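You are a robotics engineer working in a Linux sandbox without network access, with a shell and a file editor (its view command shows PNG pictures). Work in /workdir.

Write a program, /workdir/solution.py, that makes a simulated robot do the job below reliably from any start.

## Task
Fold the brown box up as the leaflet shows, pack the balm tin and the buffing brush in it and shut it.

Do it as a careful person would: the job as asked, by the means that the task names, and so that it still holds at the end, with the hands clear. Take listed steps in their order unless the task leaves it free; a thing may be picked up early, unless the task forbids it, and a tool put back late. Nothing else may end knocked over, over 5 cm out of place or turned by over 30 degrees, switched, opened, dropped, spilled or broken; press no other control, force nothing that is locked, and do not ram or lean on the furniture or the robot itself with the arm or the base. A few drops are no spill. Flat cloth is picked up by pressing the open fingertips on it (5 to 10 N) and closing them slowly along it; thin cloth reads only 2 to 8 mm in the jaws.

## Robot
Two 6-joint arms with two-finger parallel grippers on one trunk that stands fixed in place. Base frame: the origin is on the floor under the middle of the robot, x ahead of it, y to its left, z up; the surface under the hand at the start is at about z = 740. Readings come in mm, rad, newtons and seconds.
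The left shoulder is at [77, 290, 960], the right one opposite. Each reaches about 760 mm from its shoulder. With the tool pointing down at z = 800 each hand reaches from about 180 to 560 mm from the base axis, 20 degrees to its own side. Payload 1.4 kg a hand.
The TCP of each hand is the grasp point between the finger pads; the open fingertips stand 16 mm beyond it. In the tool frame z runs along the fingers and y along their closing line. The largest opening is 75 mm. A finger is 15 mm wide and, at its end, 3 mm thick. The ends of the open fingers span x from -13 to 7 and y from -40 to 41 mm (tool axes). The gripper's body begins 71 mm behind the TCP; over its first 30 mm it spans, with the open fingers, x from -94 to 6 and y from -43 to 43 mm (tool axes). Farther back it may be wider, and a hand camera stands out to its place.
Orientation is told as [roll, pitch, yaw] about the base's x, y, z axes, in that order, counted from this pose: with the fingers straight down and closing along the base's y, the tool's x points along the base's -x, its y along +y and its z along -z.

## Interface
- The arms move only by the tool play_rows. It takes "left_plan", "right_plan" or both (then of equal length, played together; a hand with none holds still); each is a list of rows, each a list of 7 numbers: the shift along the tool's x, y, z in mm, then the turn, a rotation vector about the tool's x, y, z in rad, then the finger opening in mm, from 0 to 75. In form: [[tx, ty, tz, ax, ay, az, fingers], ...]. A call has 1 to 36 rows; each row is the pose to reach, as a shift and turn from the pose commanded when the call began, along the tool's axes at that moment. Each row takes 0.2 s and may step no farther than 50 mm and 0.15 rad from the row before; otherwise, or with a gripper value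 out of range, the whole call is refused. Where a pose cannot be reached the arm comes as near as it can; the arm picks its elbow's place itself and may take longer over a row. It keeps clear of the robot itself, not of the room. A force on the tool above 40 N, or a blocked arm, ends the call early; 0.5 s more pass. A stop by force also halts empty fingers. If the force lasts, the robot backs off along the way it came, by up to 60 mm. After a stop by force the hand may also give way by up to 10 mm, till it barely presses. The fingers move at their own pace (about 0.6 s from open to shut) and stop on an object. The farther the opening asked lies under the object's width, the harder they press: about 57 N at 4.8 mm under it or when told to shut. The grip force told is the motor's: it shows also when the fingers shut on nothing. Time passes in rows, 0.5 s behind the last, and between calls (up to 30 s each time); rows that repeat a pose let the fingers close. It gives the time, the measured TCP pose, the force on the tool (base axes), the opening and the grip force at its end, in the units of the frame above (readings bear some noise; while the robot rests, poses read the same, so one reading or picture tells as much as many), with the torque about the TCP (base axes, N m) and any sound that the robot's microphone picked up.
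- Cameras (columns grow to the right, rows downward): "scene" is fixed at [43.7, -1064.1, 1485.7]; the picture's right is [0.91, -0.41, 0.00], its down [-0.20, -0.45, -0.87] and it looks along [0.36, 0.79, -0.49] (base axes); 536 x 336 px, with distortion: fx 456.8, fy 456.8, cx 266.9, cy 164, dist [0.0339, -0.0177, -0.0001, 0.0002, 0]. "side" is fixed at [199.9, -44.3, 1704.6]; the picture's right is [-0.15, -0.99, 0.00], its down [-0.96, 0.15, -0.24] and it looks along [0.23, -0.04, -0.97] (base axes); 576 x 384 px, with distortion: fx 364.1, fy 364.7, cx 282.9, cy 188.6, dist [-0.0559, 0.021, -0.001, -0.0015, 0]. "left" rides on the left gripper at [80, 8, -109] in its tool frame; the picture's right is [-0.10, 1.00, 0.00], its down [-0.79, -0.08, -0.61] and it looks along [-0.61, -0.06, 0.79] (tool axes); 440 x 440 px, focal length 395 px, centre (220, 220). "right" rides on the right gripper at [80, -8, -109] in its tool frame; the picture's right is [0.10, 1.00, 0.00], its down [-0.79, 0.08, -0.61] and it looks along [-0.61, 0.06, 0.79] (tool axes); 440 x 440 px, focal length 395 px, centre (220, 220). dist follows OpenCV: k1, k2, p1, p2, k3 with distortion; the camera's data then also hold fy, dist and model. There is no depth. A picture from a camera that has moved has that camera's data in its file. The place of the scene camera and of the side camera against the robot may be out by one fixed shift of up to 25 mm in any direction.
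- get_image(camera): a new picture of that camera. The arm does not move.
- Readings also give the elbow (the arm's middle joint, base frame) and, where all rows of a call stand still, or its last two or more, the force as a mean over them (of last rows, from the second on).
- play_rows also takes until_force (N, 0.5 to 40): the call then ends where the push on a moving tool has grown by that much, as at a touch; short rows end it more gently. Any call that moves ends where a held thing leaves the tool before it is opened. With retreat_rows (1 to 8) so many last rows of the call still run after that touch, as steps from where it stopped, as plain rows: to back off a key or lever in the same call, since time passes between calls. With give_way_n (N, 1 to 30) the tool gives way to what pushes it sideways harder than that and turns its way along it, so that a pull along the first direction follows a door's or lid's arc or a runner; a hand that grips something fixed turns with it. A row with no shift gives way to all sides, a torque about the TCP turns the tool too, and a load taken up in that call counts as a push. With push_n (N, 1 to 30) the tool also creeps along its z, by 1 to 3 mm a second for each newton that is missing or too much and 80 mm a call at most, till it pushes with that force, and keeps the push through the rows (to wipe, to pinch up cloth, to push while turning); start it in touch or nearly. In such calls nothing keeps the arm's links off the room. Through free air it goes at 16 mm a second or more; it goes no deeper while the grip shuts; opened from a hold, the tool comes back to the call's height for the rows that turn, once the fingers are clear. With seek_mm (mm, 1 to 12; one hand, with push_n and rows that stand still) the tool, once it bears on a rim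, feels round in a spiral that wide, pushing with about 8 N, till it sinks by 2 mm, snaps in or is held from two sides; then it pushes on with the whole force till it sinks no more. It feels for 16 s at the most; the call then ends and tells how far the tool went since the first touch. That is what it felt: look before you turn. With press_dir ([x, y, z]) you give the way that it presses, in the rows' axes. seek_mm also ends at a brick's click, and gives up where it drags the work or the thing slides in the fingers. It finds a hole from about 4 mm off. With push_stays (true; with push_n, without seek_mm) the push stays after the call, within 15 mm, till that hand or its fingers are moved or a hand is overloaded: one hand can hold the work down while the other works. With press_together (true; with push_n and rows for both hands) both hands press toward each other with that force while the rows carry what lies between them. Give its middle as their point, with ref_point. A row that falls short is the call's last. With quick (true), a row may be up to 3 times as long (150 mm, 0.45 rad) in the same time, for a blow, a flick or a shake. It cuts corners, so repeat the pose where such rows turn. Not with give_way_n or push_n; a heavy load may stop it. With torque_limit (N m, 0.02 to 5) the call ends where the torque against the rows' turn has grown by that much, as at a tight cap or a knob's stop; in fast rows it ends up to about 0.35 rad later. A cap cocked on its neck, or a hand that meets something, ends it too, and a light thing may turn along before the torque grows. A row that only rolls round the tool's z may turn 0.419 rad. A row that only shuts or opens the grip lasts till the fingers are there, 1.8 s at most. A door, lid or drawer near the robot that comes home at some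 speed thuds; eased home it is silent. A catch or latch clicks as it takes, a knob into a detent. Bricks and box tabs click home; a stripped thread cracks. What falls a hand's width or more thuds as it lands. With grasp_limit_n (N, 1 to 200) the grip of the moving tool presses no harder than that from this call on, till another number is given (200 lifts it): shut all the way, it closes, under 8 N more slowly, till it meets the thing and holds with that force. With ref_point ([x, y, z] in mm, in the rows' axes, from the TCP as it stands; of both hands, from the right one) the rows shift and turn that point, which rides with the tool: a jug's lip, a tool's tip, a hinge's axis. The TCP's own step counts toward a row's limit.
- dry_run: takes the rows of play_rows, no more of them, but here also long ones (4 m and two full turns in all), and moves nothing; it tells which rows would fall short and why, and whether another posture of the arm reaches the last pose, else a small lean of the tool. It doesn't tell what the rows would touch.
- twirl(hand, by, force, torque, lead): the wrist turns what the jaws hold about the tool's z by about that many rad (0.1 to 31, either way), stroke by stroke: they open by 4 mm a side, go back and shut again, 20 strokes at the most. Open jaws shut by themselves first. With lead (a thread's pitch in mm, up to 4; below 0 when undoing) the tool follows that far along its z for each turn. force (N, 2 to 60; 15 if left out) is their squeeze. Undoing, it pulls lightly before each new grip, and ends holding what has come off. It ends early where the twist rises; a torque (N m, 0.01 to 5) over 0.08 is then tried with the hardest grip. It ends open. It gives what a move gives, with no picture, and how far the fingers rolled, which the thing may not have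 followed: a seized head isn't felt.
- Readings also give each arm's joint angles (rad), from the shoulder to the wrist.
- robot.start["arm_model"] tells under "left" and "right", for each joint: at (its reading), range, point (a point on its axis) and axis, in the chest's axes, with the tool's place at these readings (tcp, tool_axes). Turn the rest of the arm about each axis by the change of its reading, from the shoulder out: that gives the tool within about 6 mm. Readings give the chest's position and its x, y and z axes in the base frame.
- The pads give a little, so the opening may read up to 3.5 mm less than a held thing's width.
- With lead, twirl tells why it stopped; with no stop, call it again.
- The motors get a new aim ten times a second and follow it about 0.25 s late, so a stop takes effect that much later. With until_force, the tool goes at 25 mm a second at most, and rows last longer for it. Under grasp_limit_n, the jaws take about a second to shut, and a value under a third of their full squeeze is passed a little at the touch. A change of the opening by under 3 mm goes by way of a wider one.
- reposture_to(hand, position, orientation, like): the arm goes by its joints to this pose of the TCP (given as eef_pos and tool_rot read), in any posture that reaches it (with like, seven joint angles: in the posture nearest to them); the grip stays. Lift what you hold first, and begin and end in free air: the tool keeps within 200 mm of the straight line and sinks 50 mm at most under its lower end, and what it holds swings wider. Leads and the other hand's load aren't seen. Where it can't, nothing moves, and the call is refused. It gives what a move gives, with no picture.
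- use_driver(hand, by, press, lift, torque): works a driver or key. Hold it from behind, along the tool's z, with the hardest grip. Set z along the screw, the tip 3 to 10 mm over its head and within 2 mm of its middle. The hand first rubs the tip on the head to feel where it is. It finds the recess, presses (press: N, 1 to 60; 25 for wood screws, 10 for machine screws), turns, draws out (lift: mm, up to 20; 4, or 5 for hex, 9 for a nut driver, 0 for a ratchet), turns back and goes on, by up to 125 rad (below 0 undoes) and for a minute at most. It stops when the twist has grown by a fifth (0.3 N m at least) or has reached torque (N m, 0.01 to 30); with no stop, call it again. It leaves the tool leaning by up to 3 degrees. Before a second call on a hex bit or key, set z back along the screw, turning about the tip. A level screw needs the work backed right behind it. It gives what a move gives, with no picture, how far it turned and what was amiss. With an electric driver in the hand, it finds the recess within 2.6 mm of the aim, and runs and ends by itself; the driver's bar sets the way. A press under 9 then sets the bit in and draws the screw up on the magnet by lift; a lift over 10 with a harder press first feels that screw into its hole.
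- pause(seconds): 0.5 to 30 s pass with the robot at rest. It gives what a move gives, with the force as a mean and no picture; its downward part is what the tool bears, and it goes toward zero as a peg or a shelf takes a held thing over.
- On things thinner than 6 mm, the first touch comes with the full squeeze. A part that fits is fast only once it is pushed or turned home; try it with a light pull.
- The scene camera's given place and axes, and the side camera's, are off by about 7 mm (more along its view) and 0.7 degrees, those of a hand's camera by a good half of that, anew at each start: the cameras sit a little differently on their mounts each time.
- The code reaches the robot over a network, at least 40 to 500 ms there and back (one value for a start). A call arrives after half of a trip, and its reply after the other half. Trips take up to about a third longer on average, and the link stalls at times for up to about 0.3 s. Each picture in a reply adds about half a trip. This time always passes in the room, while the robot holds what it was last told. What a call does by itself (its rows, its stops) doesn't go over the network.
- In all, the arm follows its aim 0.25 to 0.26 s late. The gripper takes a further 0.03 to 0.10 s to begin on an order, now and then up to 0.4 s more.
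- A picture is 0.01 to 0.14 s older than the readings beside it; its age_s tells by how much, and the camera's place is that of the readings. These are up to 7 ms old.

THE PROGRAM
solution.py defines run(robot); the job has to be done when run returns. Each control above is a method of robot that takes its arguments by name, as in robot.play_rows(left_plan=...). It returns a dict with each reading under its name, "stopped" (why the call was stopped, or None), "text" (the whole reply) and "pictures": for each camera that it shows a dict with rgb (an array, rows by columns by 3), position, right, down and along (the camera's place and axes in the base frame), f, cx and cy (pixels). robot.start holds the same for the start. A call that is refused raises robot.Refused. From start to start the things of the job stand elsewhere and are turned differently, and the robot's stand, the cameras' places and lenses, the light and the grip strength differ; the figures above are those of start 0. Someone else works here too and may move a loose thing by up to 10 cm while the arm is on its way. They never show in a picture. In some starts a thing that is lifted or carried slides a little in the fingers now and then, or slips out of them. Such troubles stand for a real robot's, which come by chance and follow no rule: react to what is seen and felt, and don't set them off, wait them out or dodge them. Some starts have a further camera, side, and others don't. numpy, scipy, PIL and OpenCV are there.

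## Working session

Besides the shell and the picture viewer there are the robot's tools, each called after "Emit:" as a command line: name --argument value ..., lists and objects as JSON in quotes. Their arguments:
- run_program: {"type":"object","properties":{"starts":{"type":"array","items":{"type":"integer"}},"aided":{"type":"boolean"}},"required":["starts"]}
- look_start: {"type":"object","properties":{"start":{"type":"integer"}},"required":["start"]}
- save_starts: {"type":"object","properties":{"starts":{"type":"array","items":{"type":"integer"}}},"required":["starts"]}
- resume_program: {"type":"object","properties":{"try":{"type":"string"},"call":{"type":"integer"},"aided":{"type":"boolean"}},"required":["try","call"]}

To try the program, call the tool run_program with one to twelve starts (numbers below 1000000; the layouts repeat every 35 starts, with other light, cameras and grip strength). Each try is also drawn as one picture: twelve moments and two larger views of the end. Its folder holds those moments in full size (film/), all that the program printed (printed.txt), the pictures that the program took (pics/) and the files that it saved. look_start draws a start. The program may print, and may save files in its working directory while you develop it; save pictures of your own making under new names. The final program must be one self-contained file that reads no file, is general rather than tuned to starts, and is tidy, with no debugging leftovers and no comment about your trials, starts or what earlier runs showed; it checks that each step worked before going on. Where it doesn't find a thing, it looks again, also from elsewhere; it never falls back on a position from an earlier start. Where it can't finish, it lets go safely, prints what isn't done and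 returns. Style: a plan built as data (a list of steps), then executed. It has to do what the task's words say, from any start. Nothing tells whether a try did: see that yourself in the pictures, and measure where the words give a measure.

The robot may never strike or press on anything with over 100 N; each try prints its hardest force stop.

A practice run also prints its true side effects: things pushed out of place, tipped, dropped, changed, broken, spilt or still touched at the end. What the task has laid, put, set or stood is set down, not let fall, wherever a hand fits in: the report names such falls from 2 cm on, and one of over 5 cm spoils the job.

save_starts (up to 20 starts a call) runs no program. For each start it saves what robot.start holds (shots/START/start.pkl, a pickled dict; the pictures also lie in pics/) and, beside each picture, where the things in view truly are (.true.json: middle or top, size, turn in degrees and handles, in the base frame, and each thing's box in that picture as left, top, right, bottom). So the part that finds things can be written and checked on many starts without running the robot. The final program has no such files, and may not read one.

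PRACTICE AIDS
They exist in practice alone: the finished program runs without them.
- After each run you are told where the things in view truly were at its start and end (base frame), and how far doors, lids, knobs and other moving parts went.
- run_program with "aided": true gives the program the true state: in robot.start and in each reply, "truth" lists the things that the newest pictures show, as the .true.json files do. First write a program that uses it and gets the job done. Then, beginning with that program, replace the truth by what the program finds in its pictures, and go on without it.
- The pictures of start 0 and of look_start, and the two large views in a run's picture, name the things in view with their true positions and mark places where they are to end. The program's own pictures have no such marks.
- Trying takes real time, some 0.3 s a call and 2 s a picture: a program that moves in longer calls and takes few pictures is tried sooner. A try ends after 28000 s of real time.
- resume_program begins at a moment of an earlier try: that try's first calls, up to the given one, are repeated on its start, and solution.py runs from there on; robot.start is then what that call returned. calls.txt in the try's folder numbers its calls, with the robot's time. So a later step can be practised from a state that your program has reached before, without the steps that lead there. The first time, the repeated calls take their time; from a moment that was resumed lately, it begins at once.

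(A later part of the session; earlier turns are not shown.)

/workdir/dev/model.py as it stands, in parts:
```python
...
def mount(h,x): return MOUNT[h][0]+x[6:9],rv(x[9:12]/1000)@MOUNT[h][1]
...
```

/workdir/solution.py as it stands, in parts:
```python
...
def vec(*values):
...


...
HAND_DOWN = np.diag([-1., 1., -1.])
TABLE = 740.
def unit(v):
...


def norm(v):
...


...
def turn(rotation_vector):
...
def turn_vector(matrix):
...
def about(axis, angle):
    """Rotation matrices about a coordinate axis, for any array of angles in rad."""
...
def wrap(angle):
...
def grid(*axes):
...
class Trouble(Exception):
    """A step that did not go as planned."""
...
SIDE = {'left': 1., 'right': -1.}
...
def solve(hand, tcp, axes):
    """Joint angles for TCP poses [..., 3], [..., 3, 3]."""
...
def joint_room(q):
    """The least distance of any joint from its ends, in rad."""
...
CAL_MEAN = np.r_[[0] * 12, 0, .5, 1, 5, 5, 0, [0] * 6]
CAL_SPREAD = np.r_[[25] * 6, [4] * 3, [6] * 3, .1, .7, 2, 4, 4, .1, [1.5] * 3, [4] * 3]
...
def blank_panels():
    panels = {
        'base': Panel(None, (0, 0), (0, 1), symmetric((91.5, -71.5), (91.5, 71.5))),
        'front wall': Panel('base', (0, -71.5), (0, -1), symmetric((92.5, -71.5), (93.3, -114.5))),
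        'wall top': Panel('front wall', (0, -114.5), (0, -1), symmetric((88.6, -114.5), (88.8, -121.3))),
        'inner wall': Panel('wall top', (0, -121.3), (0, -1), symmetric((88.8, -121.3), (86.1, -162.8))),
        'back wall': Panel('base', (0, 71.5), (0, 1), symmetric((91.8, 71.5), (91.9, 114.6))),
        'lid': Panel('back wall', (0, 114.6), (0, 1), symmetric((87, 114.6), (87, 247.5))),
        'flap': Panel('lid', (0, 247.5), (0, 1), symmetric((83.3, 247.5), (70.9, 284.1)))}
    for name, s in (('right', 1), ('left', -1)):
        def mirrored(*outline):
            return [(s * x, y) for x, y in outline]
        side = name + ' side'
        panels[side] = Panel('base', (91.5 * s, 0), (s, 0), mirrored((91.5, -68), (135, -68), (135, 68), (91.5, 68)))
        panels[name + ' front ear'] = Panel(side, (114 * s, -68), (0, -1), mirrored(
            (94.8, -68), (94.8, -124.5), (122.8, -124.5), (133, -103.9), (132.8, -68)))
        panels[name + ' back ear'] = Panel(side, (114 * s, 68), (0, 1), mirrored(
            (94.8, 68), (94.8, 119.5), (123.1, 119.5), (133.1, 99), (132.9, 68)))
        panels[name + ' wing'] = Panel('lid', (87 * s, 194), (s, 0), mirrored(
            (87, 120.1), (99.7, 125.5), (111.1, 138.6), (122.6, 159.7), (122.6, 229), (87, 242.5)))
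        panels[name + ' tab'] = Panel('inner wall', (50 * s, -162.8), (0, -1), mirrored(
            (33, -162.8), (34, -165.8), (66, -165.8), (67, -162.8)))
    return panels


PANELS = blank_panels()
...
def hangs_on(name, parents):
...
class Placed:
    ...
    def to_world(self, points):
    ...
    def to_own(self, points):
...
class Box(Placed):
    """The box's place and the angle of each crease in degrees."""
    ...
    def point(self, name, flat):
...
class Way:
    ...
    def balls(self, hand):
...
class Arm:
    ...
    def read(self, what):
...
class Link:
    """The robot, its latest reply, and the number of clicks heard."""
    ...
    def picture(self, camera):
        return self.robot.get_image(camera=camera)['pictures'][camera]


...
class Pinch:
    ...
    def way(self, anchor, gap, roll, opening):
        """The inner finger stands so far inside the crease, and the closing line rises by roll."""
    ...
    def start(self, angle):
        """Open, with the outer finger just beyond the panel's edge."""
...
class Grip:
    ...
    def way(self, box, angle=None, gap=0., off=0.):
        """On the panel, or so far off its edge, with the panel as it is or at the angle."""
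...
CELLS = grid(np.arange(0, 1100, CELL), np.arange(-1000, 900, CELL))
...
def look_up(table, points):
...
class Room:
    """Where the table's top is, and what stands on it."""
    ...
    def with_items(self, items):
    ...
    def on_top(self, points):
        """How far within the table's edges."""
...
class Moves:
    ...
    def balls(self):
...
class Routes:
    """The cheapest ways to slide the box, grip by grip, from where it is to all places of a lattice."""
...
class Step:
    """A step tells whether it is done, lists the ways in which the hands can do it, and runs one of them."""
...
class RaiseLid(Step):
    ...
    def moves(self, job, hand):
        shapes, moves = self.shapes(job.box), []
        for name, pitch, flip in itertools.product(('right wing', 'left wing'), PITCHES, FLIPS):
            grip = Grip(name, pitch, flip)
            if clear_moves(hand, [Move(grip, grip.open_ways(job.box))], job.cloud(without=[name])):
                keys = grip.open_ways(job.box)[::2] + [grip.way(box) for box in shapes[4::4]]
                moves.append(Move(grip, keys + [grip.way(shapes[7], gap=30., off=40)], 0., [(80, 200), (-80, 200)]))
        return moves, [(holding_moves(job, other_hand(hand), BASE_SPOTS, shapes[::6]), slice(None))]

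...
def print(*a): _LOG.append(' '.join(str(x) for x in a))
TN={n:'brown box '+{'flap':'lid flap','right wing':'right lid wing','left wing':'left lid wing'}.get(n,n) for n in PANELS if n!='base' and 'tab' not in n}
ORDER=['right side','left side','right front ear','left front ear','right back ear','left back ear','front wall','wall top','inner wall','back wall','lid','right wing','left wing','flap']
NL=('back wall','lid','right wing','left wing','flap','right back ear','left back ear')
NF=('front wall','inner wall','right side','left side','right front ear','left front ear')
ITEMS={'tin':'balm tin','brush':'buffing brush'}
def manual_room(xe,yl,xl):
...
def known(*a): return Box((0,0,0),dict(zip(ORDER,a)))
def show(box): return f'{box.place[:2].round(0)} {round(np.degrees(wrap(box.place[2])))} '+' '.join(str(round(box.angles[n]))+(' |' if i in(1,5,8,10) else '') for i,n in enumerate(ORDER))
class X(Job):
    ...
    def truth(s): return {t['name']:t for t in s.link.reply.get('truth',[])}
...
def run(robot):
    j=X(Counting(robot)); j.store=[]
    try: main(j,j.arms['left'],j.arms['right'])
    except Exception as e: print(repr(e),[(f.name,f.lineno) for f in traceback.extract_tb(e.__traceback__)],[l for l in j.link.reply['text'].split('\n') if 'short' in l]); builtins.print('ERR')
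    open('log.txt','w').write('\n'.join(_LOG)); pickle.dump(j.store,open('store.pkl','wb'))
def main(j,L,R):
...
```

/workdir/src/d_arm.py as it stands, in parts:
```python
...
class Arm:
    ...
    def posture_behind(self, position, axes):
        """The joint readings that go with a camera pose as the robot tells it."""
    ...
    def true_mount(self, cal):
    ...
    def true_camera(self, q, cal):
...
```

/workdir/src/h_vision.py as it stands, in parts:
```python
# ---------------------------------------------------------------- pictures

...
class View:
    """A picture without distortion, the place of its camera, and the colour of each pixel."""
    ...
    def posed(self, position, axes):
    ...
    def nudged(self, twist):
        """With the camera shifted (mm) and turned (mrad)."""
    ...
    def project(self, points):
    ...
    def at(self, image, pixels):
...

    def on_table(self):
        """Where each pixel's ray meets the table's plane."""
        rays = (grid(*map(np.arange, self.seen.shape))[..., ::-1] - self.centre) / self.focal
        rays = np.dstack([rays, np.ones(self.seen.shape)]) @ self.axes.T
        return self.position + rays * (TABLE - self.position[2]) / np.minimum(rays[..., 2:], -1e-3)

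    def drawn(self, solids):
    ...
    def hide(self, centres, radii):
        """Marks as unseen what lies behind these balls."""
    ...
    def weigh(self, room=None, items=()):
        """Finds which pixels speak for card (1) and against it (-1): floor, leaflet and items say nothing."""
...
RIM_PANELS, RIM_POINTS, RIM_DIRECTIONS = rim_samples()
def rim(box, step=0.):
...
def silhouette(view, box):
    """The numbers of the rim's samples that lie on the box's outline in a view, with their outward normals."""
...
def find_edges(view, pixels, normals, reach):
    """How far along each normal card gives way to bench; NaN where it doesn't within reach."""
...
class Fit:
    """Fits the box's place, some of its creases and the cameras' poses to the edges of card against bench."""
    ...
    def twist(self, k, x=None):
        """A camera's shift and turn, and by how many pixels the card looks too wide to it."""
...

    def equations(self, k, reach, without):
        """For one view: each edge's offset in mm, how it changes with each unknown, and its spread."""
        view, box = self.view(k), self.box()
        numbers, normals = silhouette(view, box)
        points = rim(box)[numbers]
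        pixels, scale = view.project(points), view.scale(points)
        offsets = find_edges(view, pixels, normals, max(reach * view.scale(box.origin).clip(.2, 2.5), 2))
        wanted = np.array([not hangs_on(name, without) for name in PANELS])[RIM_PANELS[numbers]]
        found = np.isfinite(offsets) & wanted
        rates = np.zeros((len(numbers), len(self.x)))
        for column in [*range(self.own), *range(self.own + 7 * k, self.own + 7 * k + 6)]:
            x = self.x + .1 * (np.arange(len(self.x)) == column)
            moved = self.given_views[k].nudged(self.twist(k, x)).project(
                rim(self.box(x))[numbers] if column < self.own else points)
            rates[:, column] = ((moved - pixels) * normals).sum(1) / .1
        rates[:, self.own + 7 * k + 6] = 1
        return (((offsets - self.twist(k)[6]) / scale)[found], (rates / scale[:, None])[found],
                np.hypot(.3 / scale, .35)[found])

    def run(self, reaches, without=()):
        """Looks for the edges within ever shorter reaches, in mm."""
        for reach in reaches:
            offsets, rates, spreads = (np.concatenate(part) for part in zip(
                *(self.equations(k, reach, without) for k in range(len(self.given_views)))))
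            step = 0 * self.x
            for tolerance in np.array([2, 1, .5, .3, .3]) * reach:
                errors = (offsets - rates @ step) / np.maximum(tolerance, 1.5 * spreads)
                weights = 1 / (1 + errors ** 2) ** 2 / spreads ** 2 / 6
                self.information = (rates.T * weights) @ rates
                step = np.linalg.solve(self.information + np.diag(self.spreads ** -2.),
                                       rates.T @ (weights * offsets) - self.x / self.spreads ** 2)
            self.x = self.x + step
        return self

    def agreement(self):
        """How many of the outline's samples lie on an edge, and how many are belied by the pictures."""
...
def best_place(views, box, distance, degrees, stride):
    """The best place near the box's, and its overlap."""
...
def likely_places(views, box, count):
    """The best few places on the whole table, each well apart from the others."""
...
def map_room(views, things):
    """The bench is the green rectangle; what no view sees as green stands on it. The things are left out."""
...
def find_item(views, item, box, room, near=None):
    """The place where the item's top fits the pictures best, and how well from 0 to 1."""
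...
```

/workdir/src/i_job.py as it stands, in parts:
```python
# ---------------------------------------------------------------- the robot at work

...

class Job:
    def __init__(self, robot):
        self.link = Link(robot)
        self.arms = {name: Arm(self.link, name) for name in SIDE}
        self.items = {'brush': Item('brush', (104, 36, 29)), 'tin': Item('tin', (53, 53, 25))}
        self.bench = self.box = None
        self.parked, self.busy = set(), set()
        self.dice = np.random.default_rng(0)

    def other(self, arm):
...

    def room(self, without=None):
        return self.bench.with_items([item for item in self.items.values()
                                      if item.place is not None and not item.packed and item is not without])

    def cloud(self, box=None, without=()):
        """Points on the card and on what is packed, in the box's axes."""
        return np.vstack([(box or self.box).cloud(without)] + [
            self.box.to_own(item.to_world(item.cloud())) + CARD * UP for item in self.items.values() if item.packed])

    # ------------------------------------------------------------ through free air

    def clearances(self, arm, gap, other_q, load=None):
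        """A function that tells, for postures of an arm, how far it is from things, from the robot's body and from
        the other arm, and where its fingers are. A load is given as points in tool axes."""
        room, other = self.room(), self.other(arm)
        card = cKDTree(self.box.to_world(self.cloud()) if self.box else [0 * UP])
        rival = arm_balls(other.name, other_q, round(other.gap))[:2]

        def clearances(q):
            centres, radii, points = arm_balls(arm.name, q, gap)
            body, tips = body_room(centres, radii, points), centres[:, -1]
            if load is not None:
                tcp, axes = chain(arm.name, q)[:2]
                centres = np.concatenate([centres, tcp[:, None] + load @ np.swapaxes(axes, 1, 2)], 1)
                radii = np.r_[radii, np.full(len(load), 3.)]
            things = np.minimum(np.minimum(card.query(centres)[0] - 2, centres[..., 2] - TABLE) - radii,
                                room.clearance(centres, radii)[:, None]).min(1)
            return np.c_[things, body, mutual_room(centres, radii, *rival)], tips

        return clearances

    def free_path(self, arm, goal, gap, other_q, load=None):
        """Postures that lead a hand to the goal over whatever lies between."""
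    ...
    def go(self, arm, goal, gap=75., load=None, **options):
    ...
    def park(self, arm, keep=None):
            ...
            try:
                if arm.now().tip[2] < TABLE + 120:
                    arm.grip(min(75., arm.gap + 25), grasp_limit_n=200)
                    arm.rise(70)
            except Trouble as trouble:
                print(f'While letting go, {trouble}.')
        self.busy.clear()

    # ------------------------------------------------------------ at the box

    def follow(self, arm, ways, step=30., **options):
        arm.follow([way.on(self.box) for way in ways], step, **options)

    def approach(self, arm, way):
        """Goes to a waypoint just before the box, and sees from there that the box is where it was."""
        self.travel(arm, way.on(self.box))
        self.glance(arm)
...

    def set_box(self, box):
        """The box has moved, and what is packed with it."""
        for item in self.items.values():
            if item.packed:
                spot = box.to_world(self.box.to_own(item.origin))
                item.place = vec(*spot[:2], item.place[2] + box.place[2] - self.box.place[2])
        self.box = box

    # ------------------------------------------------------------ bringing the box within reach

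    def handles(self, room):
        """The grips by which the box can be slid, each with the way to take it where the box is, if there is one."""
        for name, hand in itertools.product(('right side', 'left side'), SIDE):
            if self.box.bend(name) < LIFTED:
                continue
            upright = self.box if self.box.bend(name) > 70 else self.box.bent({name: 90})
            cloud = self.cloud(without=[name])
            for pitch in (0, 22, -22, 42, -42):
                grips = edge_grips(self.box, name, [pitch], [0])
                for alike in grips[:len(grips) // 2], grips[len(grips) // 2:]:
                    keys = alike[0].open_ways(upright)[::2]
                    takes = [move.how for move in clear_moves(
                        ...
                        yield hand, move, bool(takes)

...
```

```bash
cd /workdir; python3 - <<'E'
def sub(f,a,b,cnt=1):
    s=open(f).read(); assert a in s,(f,a); open(f,'w').write(s.replace(a,b,cnt))
f='src/h_vision.py'
s=open(f).read()
i=s.index('    def equations(self, k, reach, without):'); j=s.index('    def run(self, reaches')
s=s[:i]+'''    def edges(self, k):
        """The outline in one view: the samples' numbers, points and normals, by how many mm they move along these
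        for each unknown, and how precisely that can be seen."""
        view, box = self.view(k), self.box()
        numbers, normals = silhouette(view, box)
        points = rim(box)[numbers]
        pixels, scale = view.project(points), view.scale(points)
        rates = np.zeros((len(numbers), len(self.x)))
        for column in [*range(self.own), *range(self.own + 7 * k, self.own + 7 * k + 6)]:
            x = self.x + .1 * (np.arange(len(self.x)) == column)
            moved = self.given_views[k].nudged(self.twist(k, x)).project(
                rim(self.box(x))[numbers] if column < self.own else points)
            rates[:, column] = ((moved - pixels) * normals).sum(1) / .1
        rates[:, self.own + 7 * k + 6] = 1
        return numbers, points, normals, rates / scale[:, None], np.hypot(.3 / scale, .35)

    def equations(self, k, reach, without):
        """For one view: each edge's offset in mm, how it changes with each unknown, and its spread."""
        view = self.view(k)
        numbers, points, normals, rates, spreads = self.edges(k)
        offsets = find_edges(view, view.project(points), normals,
                             max(reach * view.scale(self.box().origin).clip(.2, 2.5), 2))
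        wanted = np.array([not hangs_on(name, without) for name in PANELS])[RIM_PANELS[numbers]]
        found = np.isfinite(offsets) & wanted
        return ((offsets - self.twist(k)[6]) / view.scale(points))[found], rates[found], spreads[found]

    def doubts(self):
        """The spread that is left of each unknown."""
        return np.sqrt(np.diag(np.linalg.inv(self.information + np.diag(self.spreads ** -2.))))

    def expect(self, room):
        """Reckons with what a single view would show of the edges that have the bench behind them."""
        _, points, _, rates, spreads = self.edges(0)
        behind = self.view(0).onto_table(points - self.view(0).position)
        shown = (room.on_top(behind) > 10) & (look_up(room.from_low, behind) > 10)
        self.information = (rates.T * shown / spreads ** 2 / 6) @ rates
        return self

'''+s[j:]
open(f,'w').write(s)
sub(f,'''    def on_table(self):
        """Where each pixel's ray meets the table's plane."""
        rays = (grid(*map(np.arange, self.seen.shape))[..., ::-1] - self.centre) / self.focal
        rays = np.dstack([rays, np.ones(self.seen.shape)]) @ self.axes.T
        return self.position + rays * (TABLE - self.position[2]) / np.minimum(rays[..., 2:], -1e-3)
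''','''    def onto_table(self, rays):
        return self.position + rays * (TABLE - self.position[2]) / np.minimum(rays[..., 2:], -1e-3)

    def on_table(self):
        """Where each pixel's ray meets the table's plane."""
        rays = (grid(*map(np.arange, self.seen.shape))[..., ::-1] - self.centre) / self.focal
        return self.onto_table(np.dstack([rays, np.ones(self.seen.shape)]) @ self.axes.T)
''')
s=open(f).read()
s+='''# ---------------------------------------------------------------- calibrating the arms on the flat blank

FINGER_CORNERS = np.array([[6.5, -39, 15.5], [6.5, 39, 15.5]])    # of the open fingers, on the camera's side
POSE_NOISE = np.diag([.6] * 3 + [2.] * 3) ** 2                    # what no calibration explains, in mm and mrad


def find_finger_corner(view, pixel):
    """The end of the dark finger that points up to near this pixel, if it stands out against its background."""
    left, top = np.int32(pixel) - 20
    window = cv2.resize(view.brightness[top:top + 46, left:left + 40], None, fx=4, fy=4)
    light, dark = np.median(window[:16]), np.percentile(window[-24:], 8)
    finger = ndimage.label(window < (light + dark) / 2)[0]
    finger = finger == np.argmax(np.bincount(finger[-1], minlength=2)[1:]) + 1
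    widths = np.r_[finger.sum(1), [0] * 40]
    end = np.argmax(widths >= 8)
    if light - dark < 45 or end < 8 or not 14 < widths[end + 10] < 48 or not 24 < widths[end + 36] < 84:
        return np.full(2, np.nan)
    return vec(left + (np.flatnonzero(finger[end + 8]).mean() + .5) / 4 - .5, top + end / 4 - .5)


class Sighting:
    """Where a hand's camera was, if the blank lies as given, and the weights of that shift and turn."""

    def __init__(self, view, box, reaches):
        fit = Fit([view], box, [1e-3] * 3, {}, [(15, 40)]).run(reaches)
        self.view, self.box = fit.view(0), box
        spread = np.linalg.inv(fit.information + np.diag(fit.spreads ** -2.))[3:9, 3:9] + POSE_NOISE
        self.weights = np.linalg.cholesky(np.linalg.inv(spread)).T

    def errors(self, box, position, axes):
        """Of a camera pose, with the blank at another place."""
        position, axes = self.box.to_world(box.to_own(position)), self.box.axes @ box.axes.T @ axes
        return self.weights @ np.r_[position - self.view.position, 1000 * turn_vector(axes @ self.view.axes.T)]


def calibrate(arms, sightings, box):
    """Sets the calibration of both arms, and returns the blank at the place that goes with it."""
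    fingers = []
    for arm in arms.values():
        views = [sighting.view for sighting in sightings if sighting.view.camera == arm.name]
        for corner in FINGER_CORNERS:
            found = np.array([find_finger_corner(view, view.posed(*arm.mount).project(corner)) for view in views])
            if np.isfinite(found[:, 0]).sum() > 1:
                fingers.append((arm, views[0], corner, np.nanmedian(found, 0)))

    def unknowns(x):
        return (box.at(box.place + x[:3] * vec(1, 1, .005)),
                dict(zip(arms, CAL_MEAN + x[3:].reshape(2, -1) * CAL_SPREAD)))

    def errors(x):
        placed, cals = unknowns(x)
        rows = [x[3:], x[:3] / 30]
        for sighting in sightings:
            name = sighting.view.camera
            rows.append(sighting.errors(placed, *arms[name].true_camera(sighting.view.q, cals[name])))
        rows += [(view.posed(*arm.true_mount(cals[arm.name])).project(corner) - pixel) / .4
                 for arm, view, corner, pixel in fingers]
        return np.concatenate(rows)

    x = np.concatenate([[0, 0, 0]] + [(arm.cal - CAL_MEAN) / CAL_SPREAD for arm in arms.values()])
    for loss in ('soft_l1', 'cauchy'):
        x = least_squares(errors, x, loss=loss, f_scale=2.5, ftol=1e-3).x
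    box, cals = unknowns(x)
    for name, arm in arms.items():
        arm.cal = cals[name]
    return box


'''
open(f,'w').write(s)

f='src/i_job.py'
s=open(f).read()
i=s.index('    # ------------------------------------------------------------ at the box')
head,tail=s[:i],s[i:]
head=head.replace('''class Job:
    def __init__''','''class Workplace:
    """The arms, what is known of the things around them, and the ways between these."""

    def __init__''').replace('''    # ------------------------------------------------------------ through free air

''','').replace("the robot at work","through free air")
k=tail.index('    def set_box'); l=tail.index('    # ------------------------------------------------------------ bringing the box')
setbox=tail[k:l]; tail=tail[:k]+tail[l:]
head=head.replace('    def clearances(self, arm',setbox+'    def clearances(self, arm',1)
open('src/i1_work.py','w').write(head+'\n')
open('src/i3_job.py','w').write('''# ---------------------------------------------------------------- at the box

class Job(Watcher):
'''+tail.split('\n',2)[2])
import os; os.remove(f)
E
cat > src/i2_look.py <<'E'
# ---------------------------------------------------------------- looking

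SURVEY_VIEWS = 9


def spread_out(postures, start, count):
    """So many postures that differ as much as possible, in the order of a short round."""
    weights = vec(1.5, 1.5, 1.5, 1, 1.3, .6)
    picked = []
    for _ in range(min(count, len(postures))):
        picked.append(postures[np.argmax(norm((postures[:, None] - (picked or [start])) * weights).min(1))])
    order = [start]
    while picked:
        order.append(picked.pop(np.argmin(abs(np.array(picked) - order[-1]).max(1))))
    return order[1:]


class Watcher(Workplace):
    """Finds the things with the scene camera and the cameras on the hands."""

    def __init__(self, robot):
        super().__init__(robot)
        self.scene_twist = np.zeros(6)
        self.latest = {}

    def view(self, camera, picture=None):
        view = View(camera, picture or self.link.picture(camera))
        if camera in self.arms:
            view.q = self.arms[camera].posture_behind(view.position, view.axes)
            view = self.corrected(view)
        else:
            view = view.nudged(self.scene_twist)
        for arm in self.arms.values():
            centres, radii = arm.balls()
            view.hide(centres, radii + (0 if camera == arm.name else 10))
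        self.latest[camera] = view
        return view.weigh(self.bench if self.mapped else None, self.loose_items())

    def corrected(self, view, q=None):
        """A hand camera's view with the pose that the calibration gives it, for its own posture or another."""
        arm = self.arms[view.camera]
        return view.posed(*arm.true_camera(view.q if q is None else q, arm.cal))

    def outlooks(self, arm, targets, count=2500):
        """Postures, clear of everything, in which the hand's camera looks down at one of the target points."""
        lean, azimuth, roll, distance = self.dice.uniform([0, 0, 0, 270], [.9, 2 * np.pi, 2 * np.pi, 380], (count, 4)).T
        axes = about(2, azimuth) @ about(1, lean) @ about(2, roll) @ HAND_DOWN
        sight = axes @ arm.mount[1] @ unit(vec(0, -.25, 1))
        q = solve(arm.name, self.dice.choice(targets, count) - sight * distance[:, None] - axes @ arm.mount[0], axes)
        q = q[(joint_room(q) > .12) & (sight[:, 2] < -.65)]
        return q[(self.clearances(arm, 75, self.other(arm).q)(q)[0] > vec(45, 15, 45)).all(1)]

    def view_from(self, arm, postures):
        """The view from the first of the postures that the hand can get to, in a list; empty if there is none."""
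        for q in postures[:4]:
            if self.free_path(arm, q, 75., self.other(arm).q):
                self.go(arm, q)
                return [self.view(arm.name)]
        return []

    def overview(self, arm, cells, count):
        """Views from one hand that together show as many of these points as they can."""
        self.park(self.other(arm))
        postures, views = self.outlooks(arm, cells)[:80], []
        blank = self.latest.get(arm.name) or self.view(arm.name)
        expected = [self.corrected(blank, q) for q in postures]
        shown = np.array([view.at(view.seen, view.project(cells)) * view.scale(cells).clip(0, .8) for view in expected])
        for _ in range(count * bool(expected)):
            order = np.argsort(-shown.sum(1))
            views += self.view_from(arm, postures[order])
            shown = np.maximum(shown - shown[order[0]], 0)
        return views

    def search_around(self):
        """Views of the whole reach from both hands, and then from the scene camera with the arms out of its way."""
        cells = grid(np.arange(200, 720, 30.), np.arange(-600, 601, 30.), [TABLE]).reshape(-1, 3)
        views = [view for arm in self.arms.values()
                 for view in self.overview(arm, cells[SIDE[arm.name] * cells[:, 1] > -150], 2)]
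        for arm in self.arms.values():
            self.park(arm)
        return views + [self.view('scene')]

    def keep_before(self, point):
        """Until the bench is mapped, the hands stay this side of a point."""
        beyond = (CELLS[..., 0] > point[0]) | (CELLS @ unit(point) > norm(point))
        self.bench = Room(np.ones(beyond.shape, bool), ~beyond, beyond)

    def find_blank(self, views):
        for _ in range(3):
            blank = Box((0, 0, 0))
            fits = [Fit(views, best_place(views, box, 20, 8, 10)[0], (30, 30, 10), {},
                        [(10, 10 if view.camera == 'scene' else 40) for view in views]).run((12, 8, 5, 3))
                    for box in likely_places(views, blank, 3)]
            for fit in sorted(fits, key=lambda fit: -np.subtract(*fit.agreement())):
                good, bad = fit.agreement()
                if good > 90 and bad < .2 * good:
                    return fit.box()
            views = self.search_around()
        raise Trouble('the flat box is nowhere to be seen')

    def survey(self):
        """Finds the blank, calibrates the cameras and the arms on it, maps the bench and finds the items."""
        self.keep_before(vec(520, 1))
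        self.box = self.find_blank([self.view('scene', self.link.robot.start['pictures'].get('scene'))])
        for _ in range(4):
            self.keep_before(self.box.place[:2] + 80 * unit(self.box.place[:2]))
            first, views = self.box, []
            for arm in self.arms.values():
                self.park(self.other(arm))
                for q in spread_out(self.outlooks(arm, self.box.to_world(self.box.cloud())), arm.q, SURVEY_VIEWS):
                    views += self.view_from(arm, [q])
            self.park(arm)
            self.box = self.find_blank([self.view('scene')])
            if norm((self.box.place - first.place)[:2]) < 5 and abs(wrap(self.box.place[2] - first.place[2])) < .03:
                break
        self.calibrate(views)
        views = [self.corrected(view) for view in views] + self.search_around()
        self.map_bench(views)

    def calibrate(self, views):
        sightings = [Sighting(view, best_place([view], self.box, 60, 8, 10)[0], (14, 9, 5, 3)) for view in views]
        box = calibrate(self.arms, sightings, self.box)
        self.box = calibrate(self.arms, [Sighting(self.corrected(view), box, (6, 4, 2)) for view in views], box)
        scene = self.latest['scene']
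        self.scene_twist = Fit([scene], self.box, [1e-3] * 3, {}, [(14, 12)]).run((35, 25, 14, 8, 4, 3)).twist(0)[:6]

    def map_bench(self, views):
        things = [self.box.to_world(self.box.cloud())]
        self.bench = map_room(views, things)
        for item in self.items.values():
            item.place = find_item(views, item, self.box, self.bench)[0]
        self.bench = map_room(views, things + [item.to_world(item.cloud()) for item in self.loose_items()])
        self.mapped = True


E
python3 - <<'E'
def sub(f,a,b,cnt=1):
    s=open(f).read(); assert a in s,(f,a); open(f,'w').write(s.replace(a,b,cnt))
f='/workdir/src/i1_work.py'
sub(f,'''    def room(self, without=None):
        return self.bench.with_items([item for item in self.items.values()
                                      if item.place is not None and not item.packed and item is not without])
''','''    def loose_items(self):
        return [item for item in self.items.values() if item.place is not None and not item.packed]

    def room(self, without=None):
        return self.bench.with_items([item for item in self.loose_items() if item is not without])
''')
sub(f,'''        self.bench = self.box = None
''','''        self.bench = self.box = None
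        self.mapped = False
''')
E
cat > dev/x.py <<'E'
import pickle, builtins, traceback, time
np.set_printoptions(precision=2,suppress=True,linewidth=200)
_LOG=[]
def print(*a): _LOG.append(' '.join(str(x) for x in a))
TN={n:'brown box '+{'flap':'lid flap','right wing':'right lid wing','left wing':'left lid wing'}.get(n,n) for n in PANELS if n!='base' and 'tab' not in n}
ORDER=['right side','left side','right front ear','left front ear','right back ear','left back ear','front wall','wall top','inner wall','back wall','lid','right wing','left wing','flap']
ITEMS={'tin':'balm tin','brush':'buffing brush'}
def known(*a): return Box((0,0,0),dict(zip(ORDER,a)))
def show(box): return f'{box.place[:2].round(0)} {round(np.degrees(wrap(box.place[2])))} '+' '.join(str(round(box.angles[n]))+(' |' if i in(1,5,8,10) else '') for i,n in enumerate(ORDER))
def _traced(cls):
    old=cls.run
    def run(self,job,arm,*a):
        print(self.title,arm.name,'score',np.round([_C[0].score,_C[0].value],2) if _C else '','call',job.link.calls); return old(self,job,arm,*a)
    cls.run=run
_C=[]
for _c in Step.__subclasses__(): _traced(_c)
_bc=best_choices
def best_choices(teams,room,places,tries=2):
    r=_bc(teams,room,places,tries)
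    if tries==8: _C[:]=[r[0]] if not _C or _C[0].value<r[0].value or getattr(_C[0],'t',0)!=len(_LOG) else _C; _C[0].t=len(_LOG)
    return r
_fl=Routes.first_leg
def _first_leg(s,goal):
    h,m,p=_fl(s,goal); print('slide',h,getattr(m.how,'name','press'),'to',p[-1,:2].round(0),round(np.degrees(wrap(p[-1,2]))),'goal',s.places[goal,:2].round(0),round(np.degrees(wrap(s.places[goal,2]))),'cost',round(s.costs[goal]),'of',len(s.places)); return h,m,p
Routes.first_leg=_first_leg
class Counting:
    def __init__(s,robot): s.robot=robot; s.start=robot.start; s.Refused=robot.Refused; s.n=0; s.shots=[]; s.truth={t['name']:t for t in robot.start.get('truth',[])}; s.last=robot.start; s.fresh=set(s.truth)
    def __getattr__(s,k):
        def f(**a):
            r=getattr(s.robot,k)(**a); s.n+=1
            if k!='get_image': s.last=r; s.fresh=set()
            T={t['name']:t for t in r.get('truth',[])}; s.truth.update(T); s.fresh|=set(T)
            if k=='get_image': s.shots.append((a['camera'],s.n,{q:v for q,v in s.last.items() if q not in('pictures','truth','arm_model')},r.get('truth')))
            return r
        return f
Link.calls=property(lambda s:s.robot.n)
class X(Job):
    def __init__(s,robot): super().__init__(robot); s.t0=time.process_time()
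def run(robot):
    j=X(Counting(robot)); j.store={}
    try: main(j,j.arms['left'],j.arms['right'])
    except Exception as e: print(repr(e),[(f.name,f.lineno) for f in traceback.extract_tb(e.__traceback__)],[l for l in j.link.reply['text'].split('\n') if 'short' in l]); builtins.print('ERR')
    j.store['shots']=j.link.robot.shots
    open('log.txt','w').write('\n'.join(_LOG)); pickle.dump(j.store,open('store.pkl','wb'))
E
cat > tools/mk.sh <<'E'
#!/bin/bash
cd /workdir; cat src/*.py dev/x.py dev/$1.py > solution.py; python3 -c "import ast;ast.parse(open('solution.py').read())"
E
cat > dev/s1.py <<'E'
def main(j,L,R):
    j.survey(); T=j.link.robot.truth; b=T['brown box']
    print('box err',j.box.place[:2]-b['centre'][:2],np.degrees(wrap(j.box.place[2]-np.radians(b['yaw']))).round(2),'t',j.link.reply['time'],'cpu',time.process_time()-j.t0,'calls',j.link.calls)
    for n,k in ITEMS.items(): print(n,j.items[n].place[:2]-T[k]['centre'][:2])
    print(L.cal,R.cal,j.scene_twist)
    j.store.update(room=(j.bench.top,j.bench.low,j.bench.tall),cal={h:a.cal for h,a in j.arms.items()})
E
tools/mk.sh s1; ls src; cat tools/log.sh
```

```text
a_math.py
b_kin.py
c_box.py
d_arm.py
e_moves.py
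f_room.py
g_plan.py
h_vision.py
i1_work.py
i2_look.py
i3_job.py
j_steps.py
#!/bin/bash
cd /workdir; cat $(ls -d runs/* | tail -1)/log.txt | sed "s/\. / /g; s/  */ /g; s/\[ /[/g; s/ \]/]/g; s/\.\]/]/g; s/'//g; s/right /R/g; s/left /L/g"; echo
```

Emit:
run_program --starts '[0,20,26]' --aided true

```text
start 0: the program ran to its end; ended at 99 s after 51 calls; force stops 0; side effects: none; picture: runs/072_start0/film.png
truly, at the start (base frame, mm): brown box middle [440.0, -101.0, 741.0], turned -148.0 degrees; balm tin middle [366.0, 123.0, 752.0], turned 37.0 degrees; brown box inside top [441.0, -103.0, 743.0], turned -148.0 degrees; buffing brush middle [637.0, 54.0, 754.0], turned 19.0 degrees; brown box right side middle [344.0, -161.0, 741.0], turned to 0.0 degrees (shut 90.0, open 0.0); brown box right front ear middle [294.0, -81.0, 741.0], turned to -0.0 degrees (shut 90.0, open 0.0); brown box inner wall middle [364.0, 19.0, 741.0], turned to 0.0 degrees (shut 90.0, open 0.0); brown box wall top middle [377.0, -1.0, 741.0], turned to -0.0 degrees (shut 90.0, open 0.0); brown box right back ear middle [394.0, -240.0, 741.0], turned to 0.0 degrees (shut 90.0, open 0.0); brown box front wall middle [391.0, -22.0, 741.0], turned to -0.0 degrees (shut 90.0, open 0.0); brown box left front ear middle [485.0, 39.0, 741.0], turned to -0.0 degrees (shut 90.0, open 0.0); brown box back wall middle [490.0, -180.0, 741.0], turned to -0.0 degrees (shut 90.0, open 0.0); brown box right lid wing middle [450.0, -312.0, 741.0], turned to 0.0 degrees (shut 90.0, open 0.0); brown box lid middle [536.0, -255.0, 741.0], turned to 0.0 degrees (shut 90.0, open 0.0); brown box left side middle [536.0, -41.0, 741.0], turned to 0.0 degrees (shut 90.0, open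 0.0); brown box left back ear middle [585.0, -120.0, 741.0], turned to 0.0 degrees (shut 90.0, open 0.0)
truly, at the end (base frame, mm): brown box middle [440.0, -101.0, 741.0], turned -148.0 degrees; balm tin middle [366.0, 123.0, 752.0], turned 37.0 degrees; brown box inside top [441.0, -103.0, 743.0], turned -148.0 degrees; buffing brush middle [637.0, 54.0, 754.0], turned 19.0 degrees; buckle tab middle [380.0, -666.0, 755.0], turned -90.0 degrees; strap rest middle [380.0, -668.0, 746.0], turned -90.0 degrees
truly, parts that move: brown box right side turns from 90 (shut) to 0 (open) degrees: 0 at the start, 0 to 0 on the way, 0 at the end; brown box right front ear turns from 90 (shut) to 0 (open) degrees: -0 at the start, -0 to -0 on the way, -0 at the end; brown box inner wall turns from 90 (shut) to 0 (open) degrees: 0 at the start, 0 to 0 on the way, 0 at the end; brown box wall top turns from 90 (shut) to 0 (open) degrees: -0 at the start, -0 to -0 on the way, -0 at the end; brown box right back ear turns from 90 (shut) to 0 (open) degrees: 0 at the start, 0 to 0 on the way, 0 at the end; brown box front wall turns from 90 (shut) to 0 (open) degrees: -0 at the start, -0 to -0 on the way, -0 at the end; brown box left front ear turns from 90 (shut) to 0 (open) degrees: -0 at the start, -0 to -0 on the way, -0 at the end; brown box back wall turns from 90 (shut) to 0 (open) degrees: -0 at the start, -0 to -0 on the way, -0 at the end

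start 20: the program ran to its end; ended at 102 s after 51 calls; force stops 0; side effects: none; picture: runs/072_start20/film.png
truly, at the start (base frame, mm): brown box middle [527.0, -208.0, 741.0], turned 150.0 degrees; balm tin middle [426.0, -7.0, 752.0], turned 63.0 degrees; brown box inside top [527.0, -210.0, 743.0], turned 150.0 degrees; buffing brush middle [651.0, 103.0, 754.0], turned 7.0 degrees; brown box right back ear middle [383.0, -232.0, 741.0], turned to 0.0 degrees (shut 90.0, open 0.0); brown box right lid wing middle [346.0, -316.0, 741.0], turned to 0.0 degrees (shut 90.0, open 0.0); brown box right side middle [430.0, -152.0, 741.0], turned to 0.0 degrees (shut 90.0, open 0.0); brown box back wall middle [481.0, -289.0, 741.0], turned to -0.0 degrees (shut 90.0, open 0.0); brown box lid middle [437.0, -365.0, 741.0], turned to 0.0 degrees (shut 90.0, open 0.0); brown box lid flap middle [395.0, -437.0, 741.0], turned to 0.0 degrees (shut 90.0, open 0.0); brown box right front ear middle [477.0, -69.0, 741.0], turned to -0.0 degrees (shut 90.0, open 0.0); brown box left lid wing middle [525.0, -419.0, 741.0], turned to 0.0 degrees (shut 90.0, open 0.0); brown box left back ear middle [579.0, -345.0, 741.0], turned to 0.0 degrees (shut 90.0, open 0.0); brown box front wall middle [574.0, -128.0, 741.0], turned to -0.0 degrees (shut 90.0, open 0.0); brown box wall top middle [587.0, -106.0, 741.0], turned to -0.0 degrees (shut 90.0, open 0.0); brown box left side middle [625.0, -265.0, 741.0], turned to 0.0 degrees (shut 90.0, open 0.0)
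truly, at the end (base frame, mm): brown box middle [527.0, -208.0, 741.0], turned 150.0 degrees; balm tin middle [426.0, -7.0, 752.0], turned 63.0 degrees; brown box inside top [527.0, -210.0, 743.0], turned 150.0 degrees; buffing brush middle [651.0, 103.0, 754.0], turned 7.0 degrees; brown box lid flap middle [395.0, -437.0, 741.0], turned to 0.0 degrees (shut 90.0, open 0.0); brown box right lid wing middle [346.0, -316.0, 741.0], turned to 0.0 degrees (shut 90.0, open 0.0); buckle tab middle [430.0, -666.0, 755.0], turned -90.0 degrees; strap rest middle [430.0, -668.0, 746.0], turned -90.0 degrees; brown box lid middle [437.0, -365.0, 741.0], turned to 0.0 degrees (shut 90.0, open 0.0)
truly, parts that move: brown box right back ear turns from 90 (shut) to 0 (open) degrees: 0 at the start, 0 to 0 on the way, 0 at the end; brown box right lid wing turns from 90 (shut) to 0 (open) degrees: 0 at the start, 0 to 0 on the way, 0 at the end; brown box right side turns from 90 (shut) to 0 (open) degrees: 0 at the start, 0 to 0 on the way, 0 at the end; brown box back wall turns from 90 (shut) to 0 (open) degrees: -0 at the start, -0 to -0 on the way, -0 at the end; brown box lid turns from 90 (shut) to 0 (open) degrees: 0 at the start, 0 to 0 on the way, 0 at the end; brown box lid flap turns from 90 (shut) to 0 (open) degrees: 0 at the start, 0 to 0 on the way, 0 at the end; brown box right front ear turns from 90 (shut) to 0 (open) degrees: -0 at the start, -0 to -0 on the way, -0 at the end; brown box left lid wing turns from 90 (shut) to 0 (open) degrees: 0 at the start, 0 to 0 on the way, 0 at the end

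start 26: the program ran to its end; ended at 91 s after 51 calls; force stops 0; side effects: none; picture: runs/072_start26/film.png
truly, at the start (base frame, mm): brown box middle [507.0, 288.0, 741.0], turned -140.0 degrees; balm tin middle [280.0, 276.0, 752.0], turned -46.0 degrees; brown box inside top [508.0, 287.0, 743.0], turned -140.0 degrees; buffing brush middle [532.0, 524.0, 754.0], turned -172.0 degrees; brown box inner wall middle [416.0, 398.0, 741.0], turned to 0.0 degrees (shut 90.0, open 0.0); brown box wall top middle [431.0, 379.0, 741.0], turned to -0.0 degrees (shut 90.0, open 0.0); brown box right front ear middle [359.0, 289.0, 741.0], turned to -0.0 degrees (shut 90.0, open 0.0); brown box front wall middle [447.0, 360.0, 741.0], turned to -0.0 degrees (shut 90.0, open 0.0); brown box right back ear middle [480.0, 145.0, 741.0], turned to 0.0 degrees (shut 90.0, open 0.0); brown box right side middle [420.0, 216.0, 741.0], turned to 0.0 degrees (shut 90.0, open 0.0); brown box left front ear middle [533.0, 434.0, 741.0], turned to -0.0 degrees (shut 90.0, open 0.0); brown box right lid wing middle [546.0, 81.0, 741.0], turned to 0.0 degrees (shut 90.0, open 0.0); brown box left side middle [594.0, 361.0, 741.0], turned to 0.0 degrees (shut 90.0, open 0.0); brown box back wall middle [567.0, 217.0, 741.0], turned to -0.0 degrees (shut 90.0, open 0.0); brown box lid middle [623.0, 149.0, 741.0], turned to 0.0 degrees (shut 90.0, open 0.0); brown box left back ear middle [653.0, 290.0, 741.0], turned to 0.0 degrees (shut 90.0, open 0.0)
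truly, at the end (base frame, mm): brown box middle [507.0, 288.0, 741.0], turned -140.0 degrees; balm tin middle [280.0, 276.0, 752.0], turned -46.0 degrees; brown box inside top [508.0, 287.0, 743.0], turned -140.0 degrees; buffing brush middle [532.0, 524.0, 754.0], turned -172.0 degrees; brown box inner wall middle [416.0, 398.0, 741.0], turned to 0.0 degrees (shut 90.0, open 0.0); brown box wall top middle [431.0, 379.0, 741.0], turned to -0.0 degrees (shut 90.0, open 0.0); brown box right front ear middle [359.0, 289.0, 741.0], turned to -0.0 degrees (shut 90.0, open 0.0)
truly, parts that move: brown box inner wall turns from 90 (shut) to 0 (open) degrees: 0 at the start, 0 to 0 on the way, 0 at the end; brown box wall top turns from 90 (shut) to 0 (open) degrees: -0 at the start, -0 to -0 on the way, -0 at the end; brown box right front ear turns from 90 (shut) to 0 (open) degrees: -0 at the start, -0 to -0 on the way, -0 at the end; brown box front wall turns from 90 (shut) to 0 (open) degrees: -0 at the start, -0 to -0 on the way, -0 at the end; brown box right back ear turns from 90 (shut) to 0 (open) degrees: 0 at the start, 0 to 0 on the way, 0 at the end; brown box right side turns from 90 (shut) to 0 (open) degrees: 0 at the start, 0 to 0 on the way, 0 at the end; brown box left front ear turns from 90 (shut) to 0 (open) degrees: -0 at the start, -0 to -0 on the way, -0 at the end; brown box right lid wing turns from 90 (shut) to 0 (open) degrees: 0 at the start, 0 to 0 on the way, 0 at the end
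```

```bash
cd /workdir; for d in runs/072*; do cat $d/log.txt; echo; ls -l --time-style=full-iso $d | awk '{print $7,$9}' | tr '\n' ' '; done; ls runs/072_start0/pics | head -8; python3 tools/mont.py v/a.png 8 0.5 runs/072_start0/pics/*.png
```

```text
box err [0.83 2.6 ] 0.29 t 98.5 cpu 13.381284764999998 calls 51
tin [-1.  2.]
brush [-9.5  1. ]
[  1.55  -5.7    0.29  -2.16  17.57 -11.21   3.53   2.27  -0.38   3.01   0.36   1.14   0.     0.6    1.27   7.4    5.95   0.    -0.03   1.11   0.63   4.61  -3.27  -0.04] [ -4.13   5.28  -2.92  -3.87 -23.74  13.13   5.01   1.93  -5.71  -3.08  -3.39   5.14   0.     0.27   0.59   9.35   6.19   0.     0.03  -1.11   0.46  -3.33  -5.21  -0.11] [3.36 6.37 7.72 7.13 8.06 1.55]
  00:00:00.000000000 calls.txt 19:00:11.717058296 film 00:00:00.000000000 film.png 19:00:06.329654886 log.txt 19:00:05.188393950 pics 18:58:50.548575133 printed.txt 18:58:50.183942723 solution.py 19:00:06.329819096 store.pkl box err [-6.26  5.58] 0.96 t 101.4 cpu 12.537098874 calls 51
tin [-11.    4.5]
brush [-16.    9.5]
[-11.08  10.61   8.61  53.56  10.33  17.34  -3.38   1.63  10.69  -0.35  -1.93  -0.01   0.     0.3   -0.26   4.71   5.44   0.     0.14   0.5   -0.24   2.81  -6.65   0.28] [ 11.59   2.9    2.58  17.55  -2.48 -20.23  -4.77  -2.69   7.4    1.85  -7.21  -1.49  -0.     0.08   0.19   4.84   5.45   0.    -0.14  -0.51  -0.28  -3.28  -2.17   0.29] [-11.76   3.59  -2.27   4.86  12.6   16.76]
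  00:00:00.000000000 calls.txt 19:00:10.601058249 film 00:00:00.000000000 film.png 19:00:05.247527402 log.txt 19:00:04.116593353 pics 18:58:50.633054876 printed.txt 18:58:50.271086135 solution.py 19:00:05.247678432 store.pkl box err [14.55 -1.23] -0.38 t 90.8 cpu 13.614908046 calls 51
tin [15. -1.]
brush [20.5 -1.5]
[  2.4   -7.15  -9.13 -51.83 -18.17 -12.58   1.68  -1.22  -6.53   1.26   2.65   1.92   0.     0.46   1.03   8.11   9.43   0.    -0.08   2.05  -0.12   1.5   -1.59  -0.06] [-10.37   5.64  -3.72 -32.77  -5.56  62.44  -0.65   0.05   7.45   2.64  -3.16   2.96  -0.     0.39   0.46   4.16  10.1    0.     0.08  -2.05  -0.13  -5.75 -12.79  -0.27] [ 3.79 -1.32  5.25 -0.02  0.27 -0.63]
  00:00:00.000000000 calls.txt 19:00:09.989058223 film 00:00:00.000000000 film.png 19:00:04.061795624 log.txt 19:00:02.830800984 pics 18:58:50.086201133 printed.txt 18:58:49.732565880 solution.py 19:00:04.061964594 store.pkl 000_left.json
000_left.png
000_right.json
000_right.png
000_scene.json
000_scene.png
000_side.json
000_side.png
```

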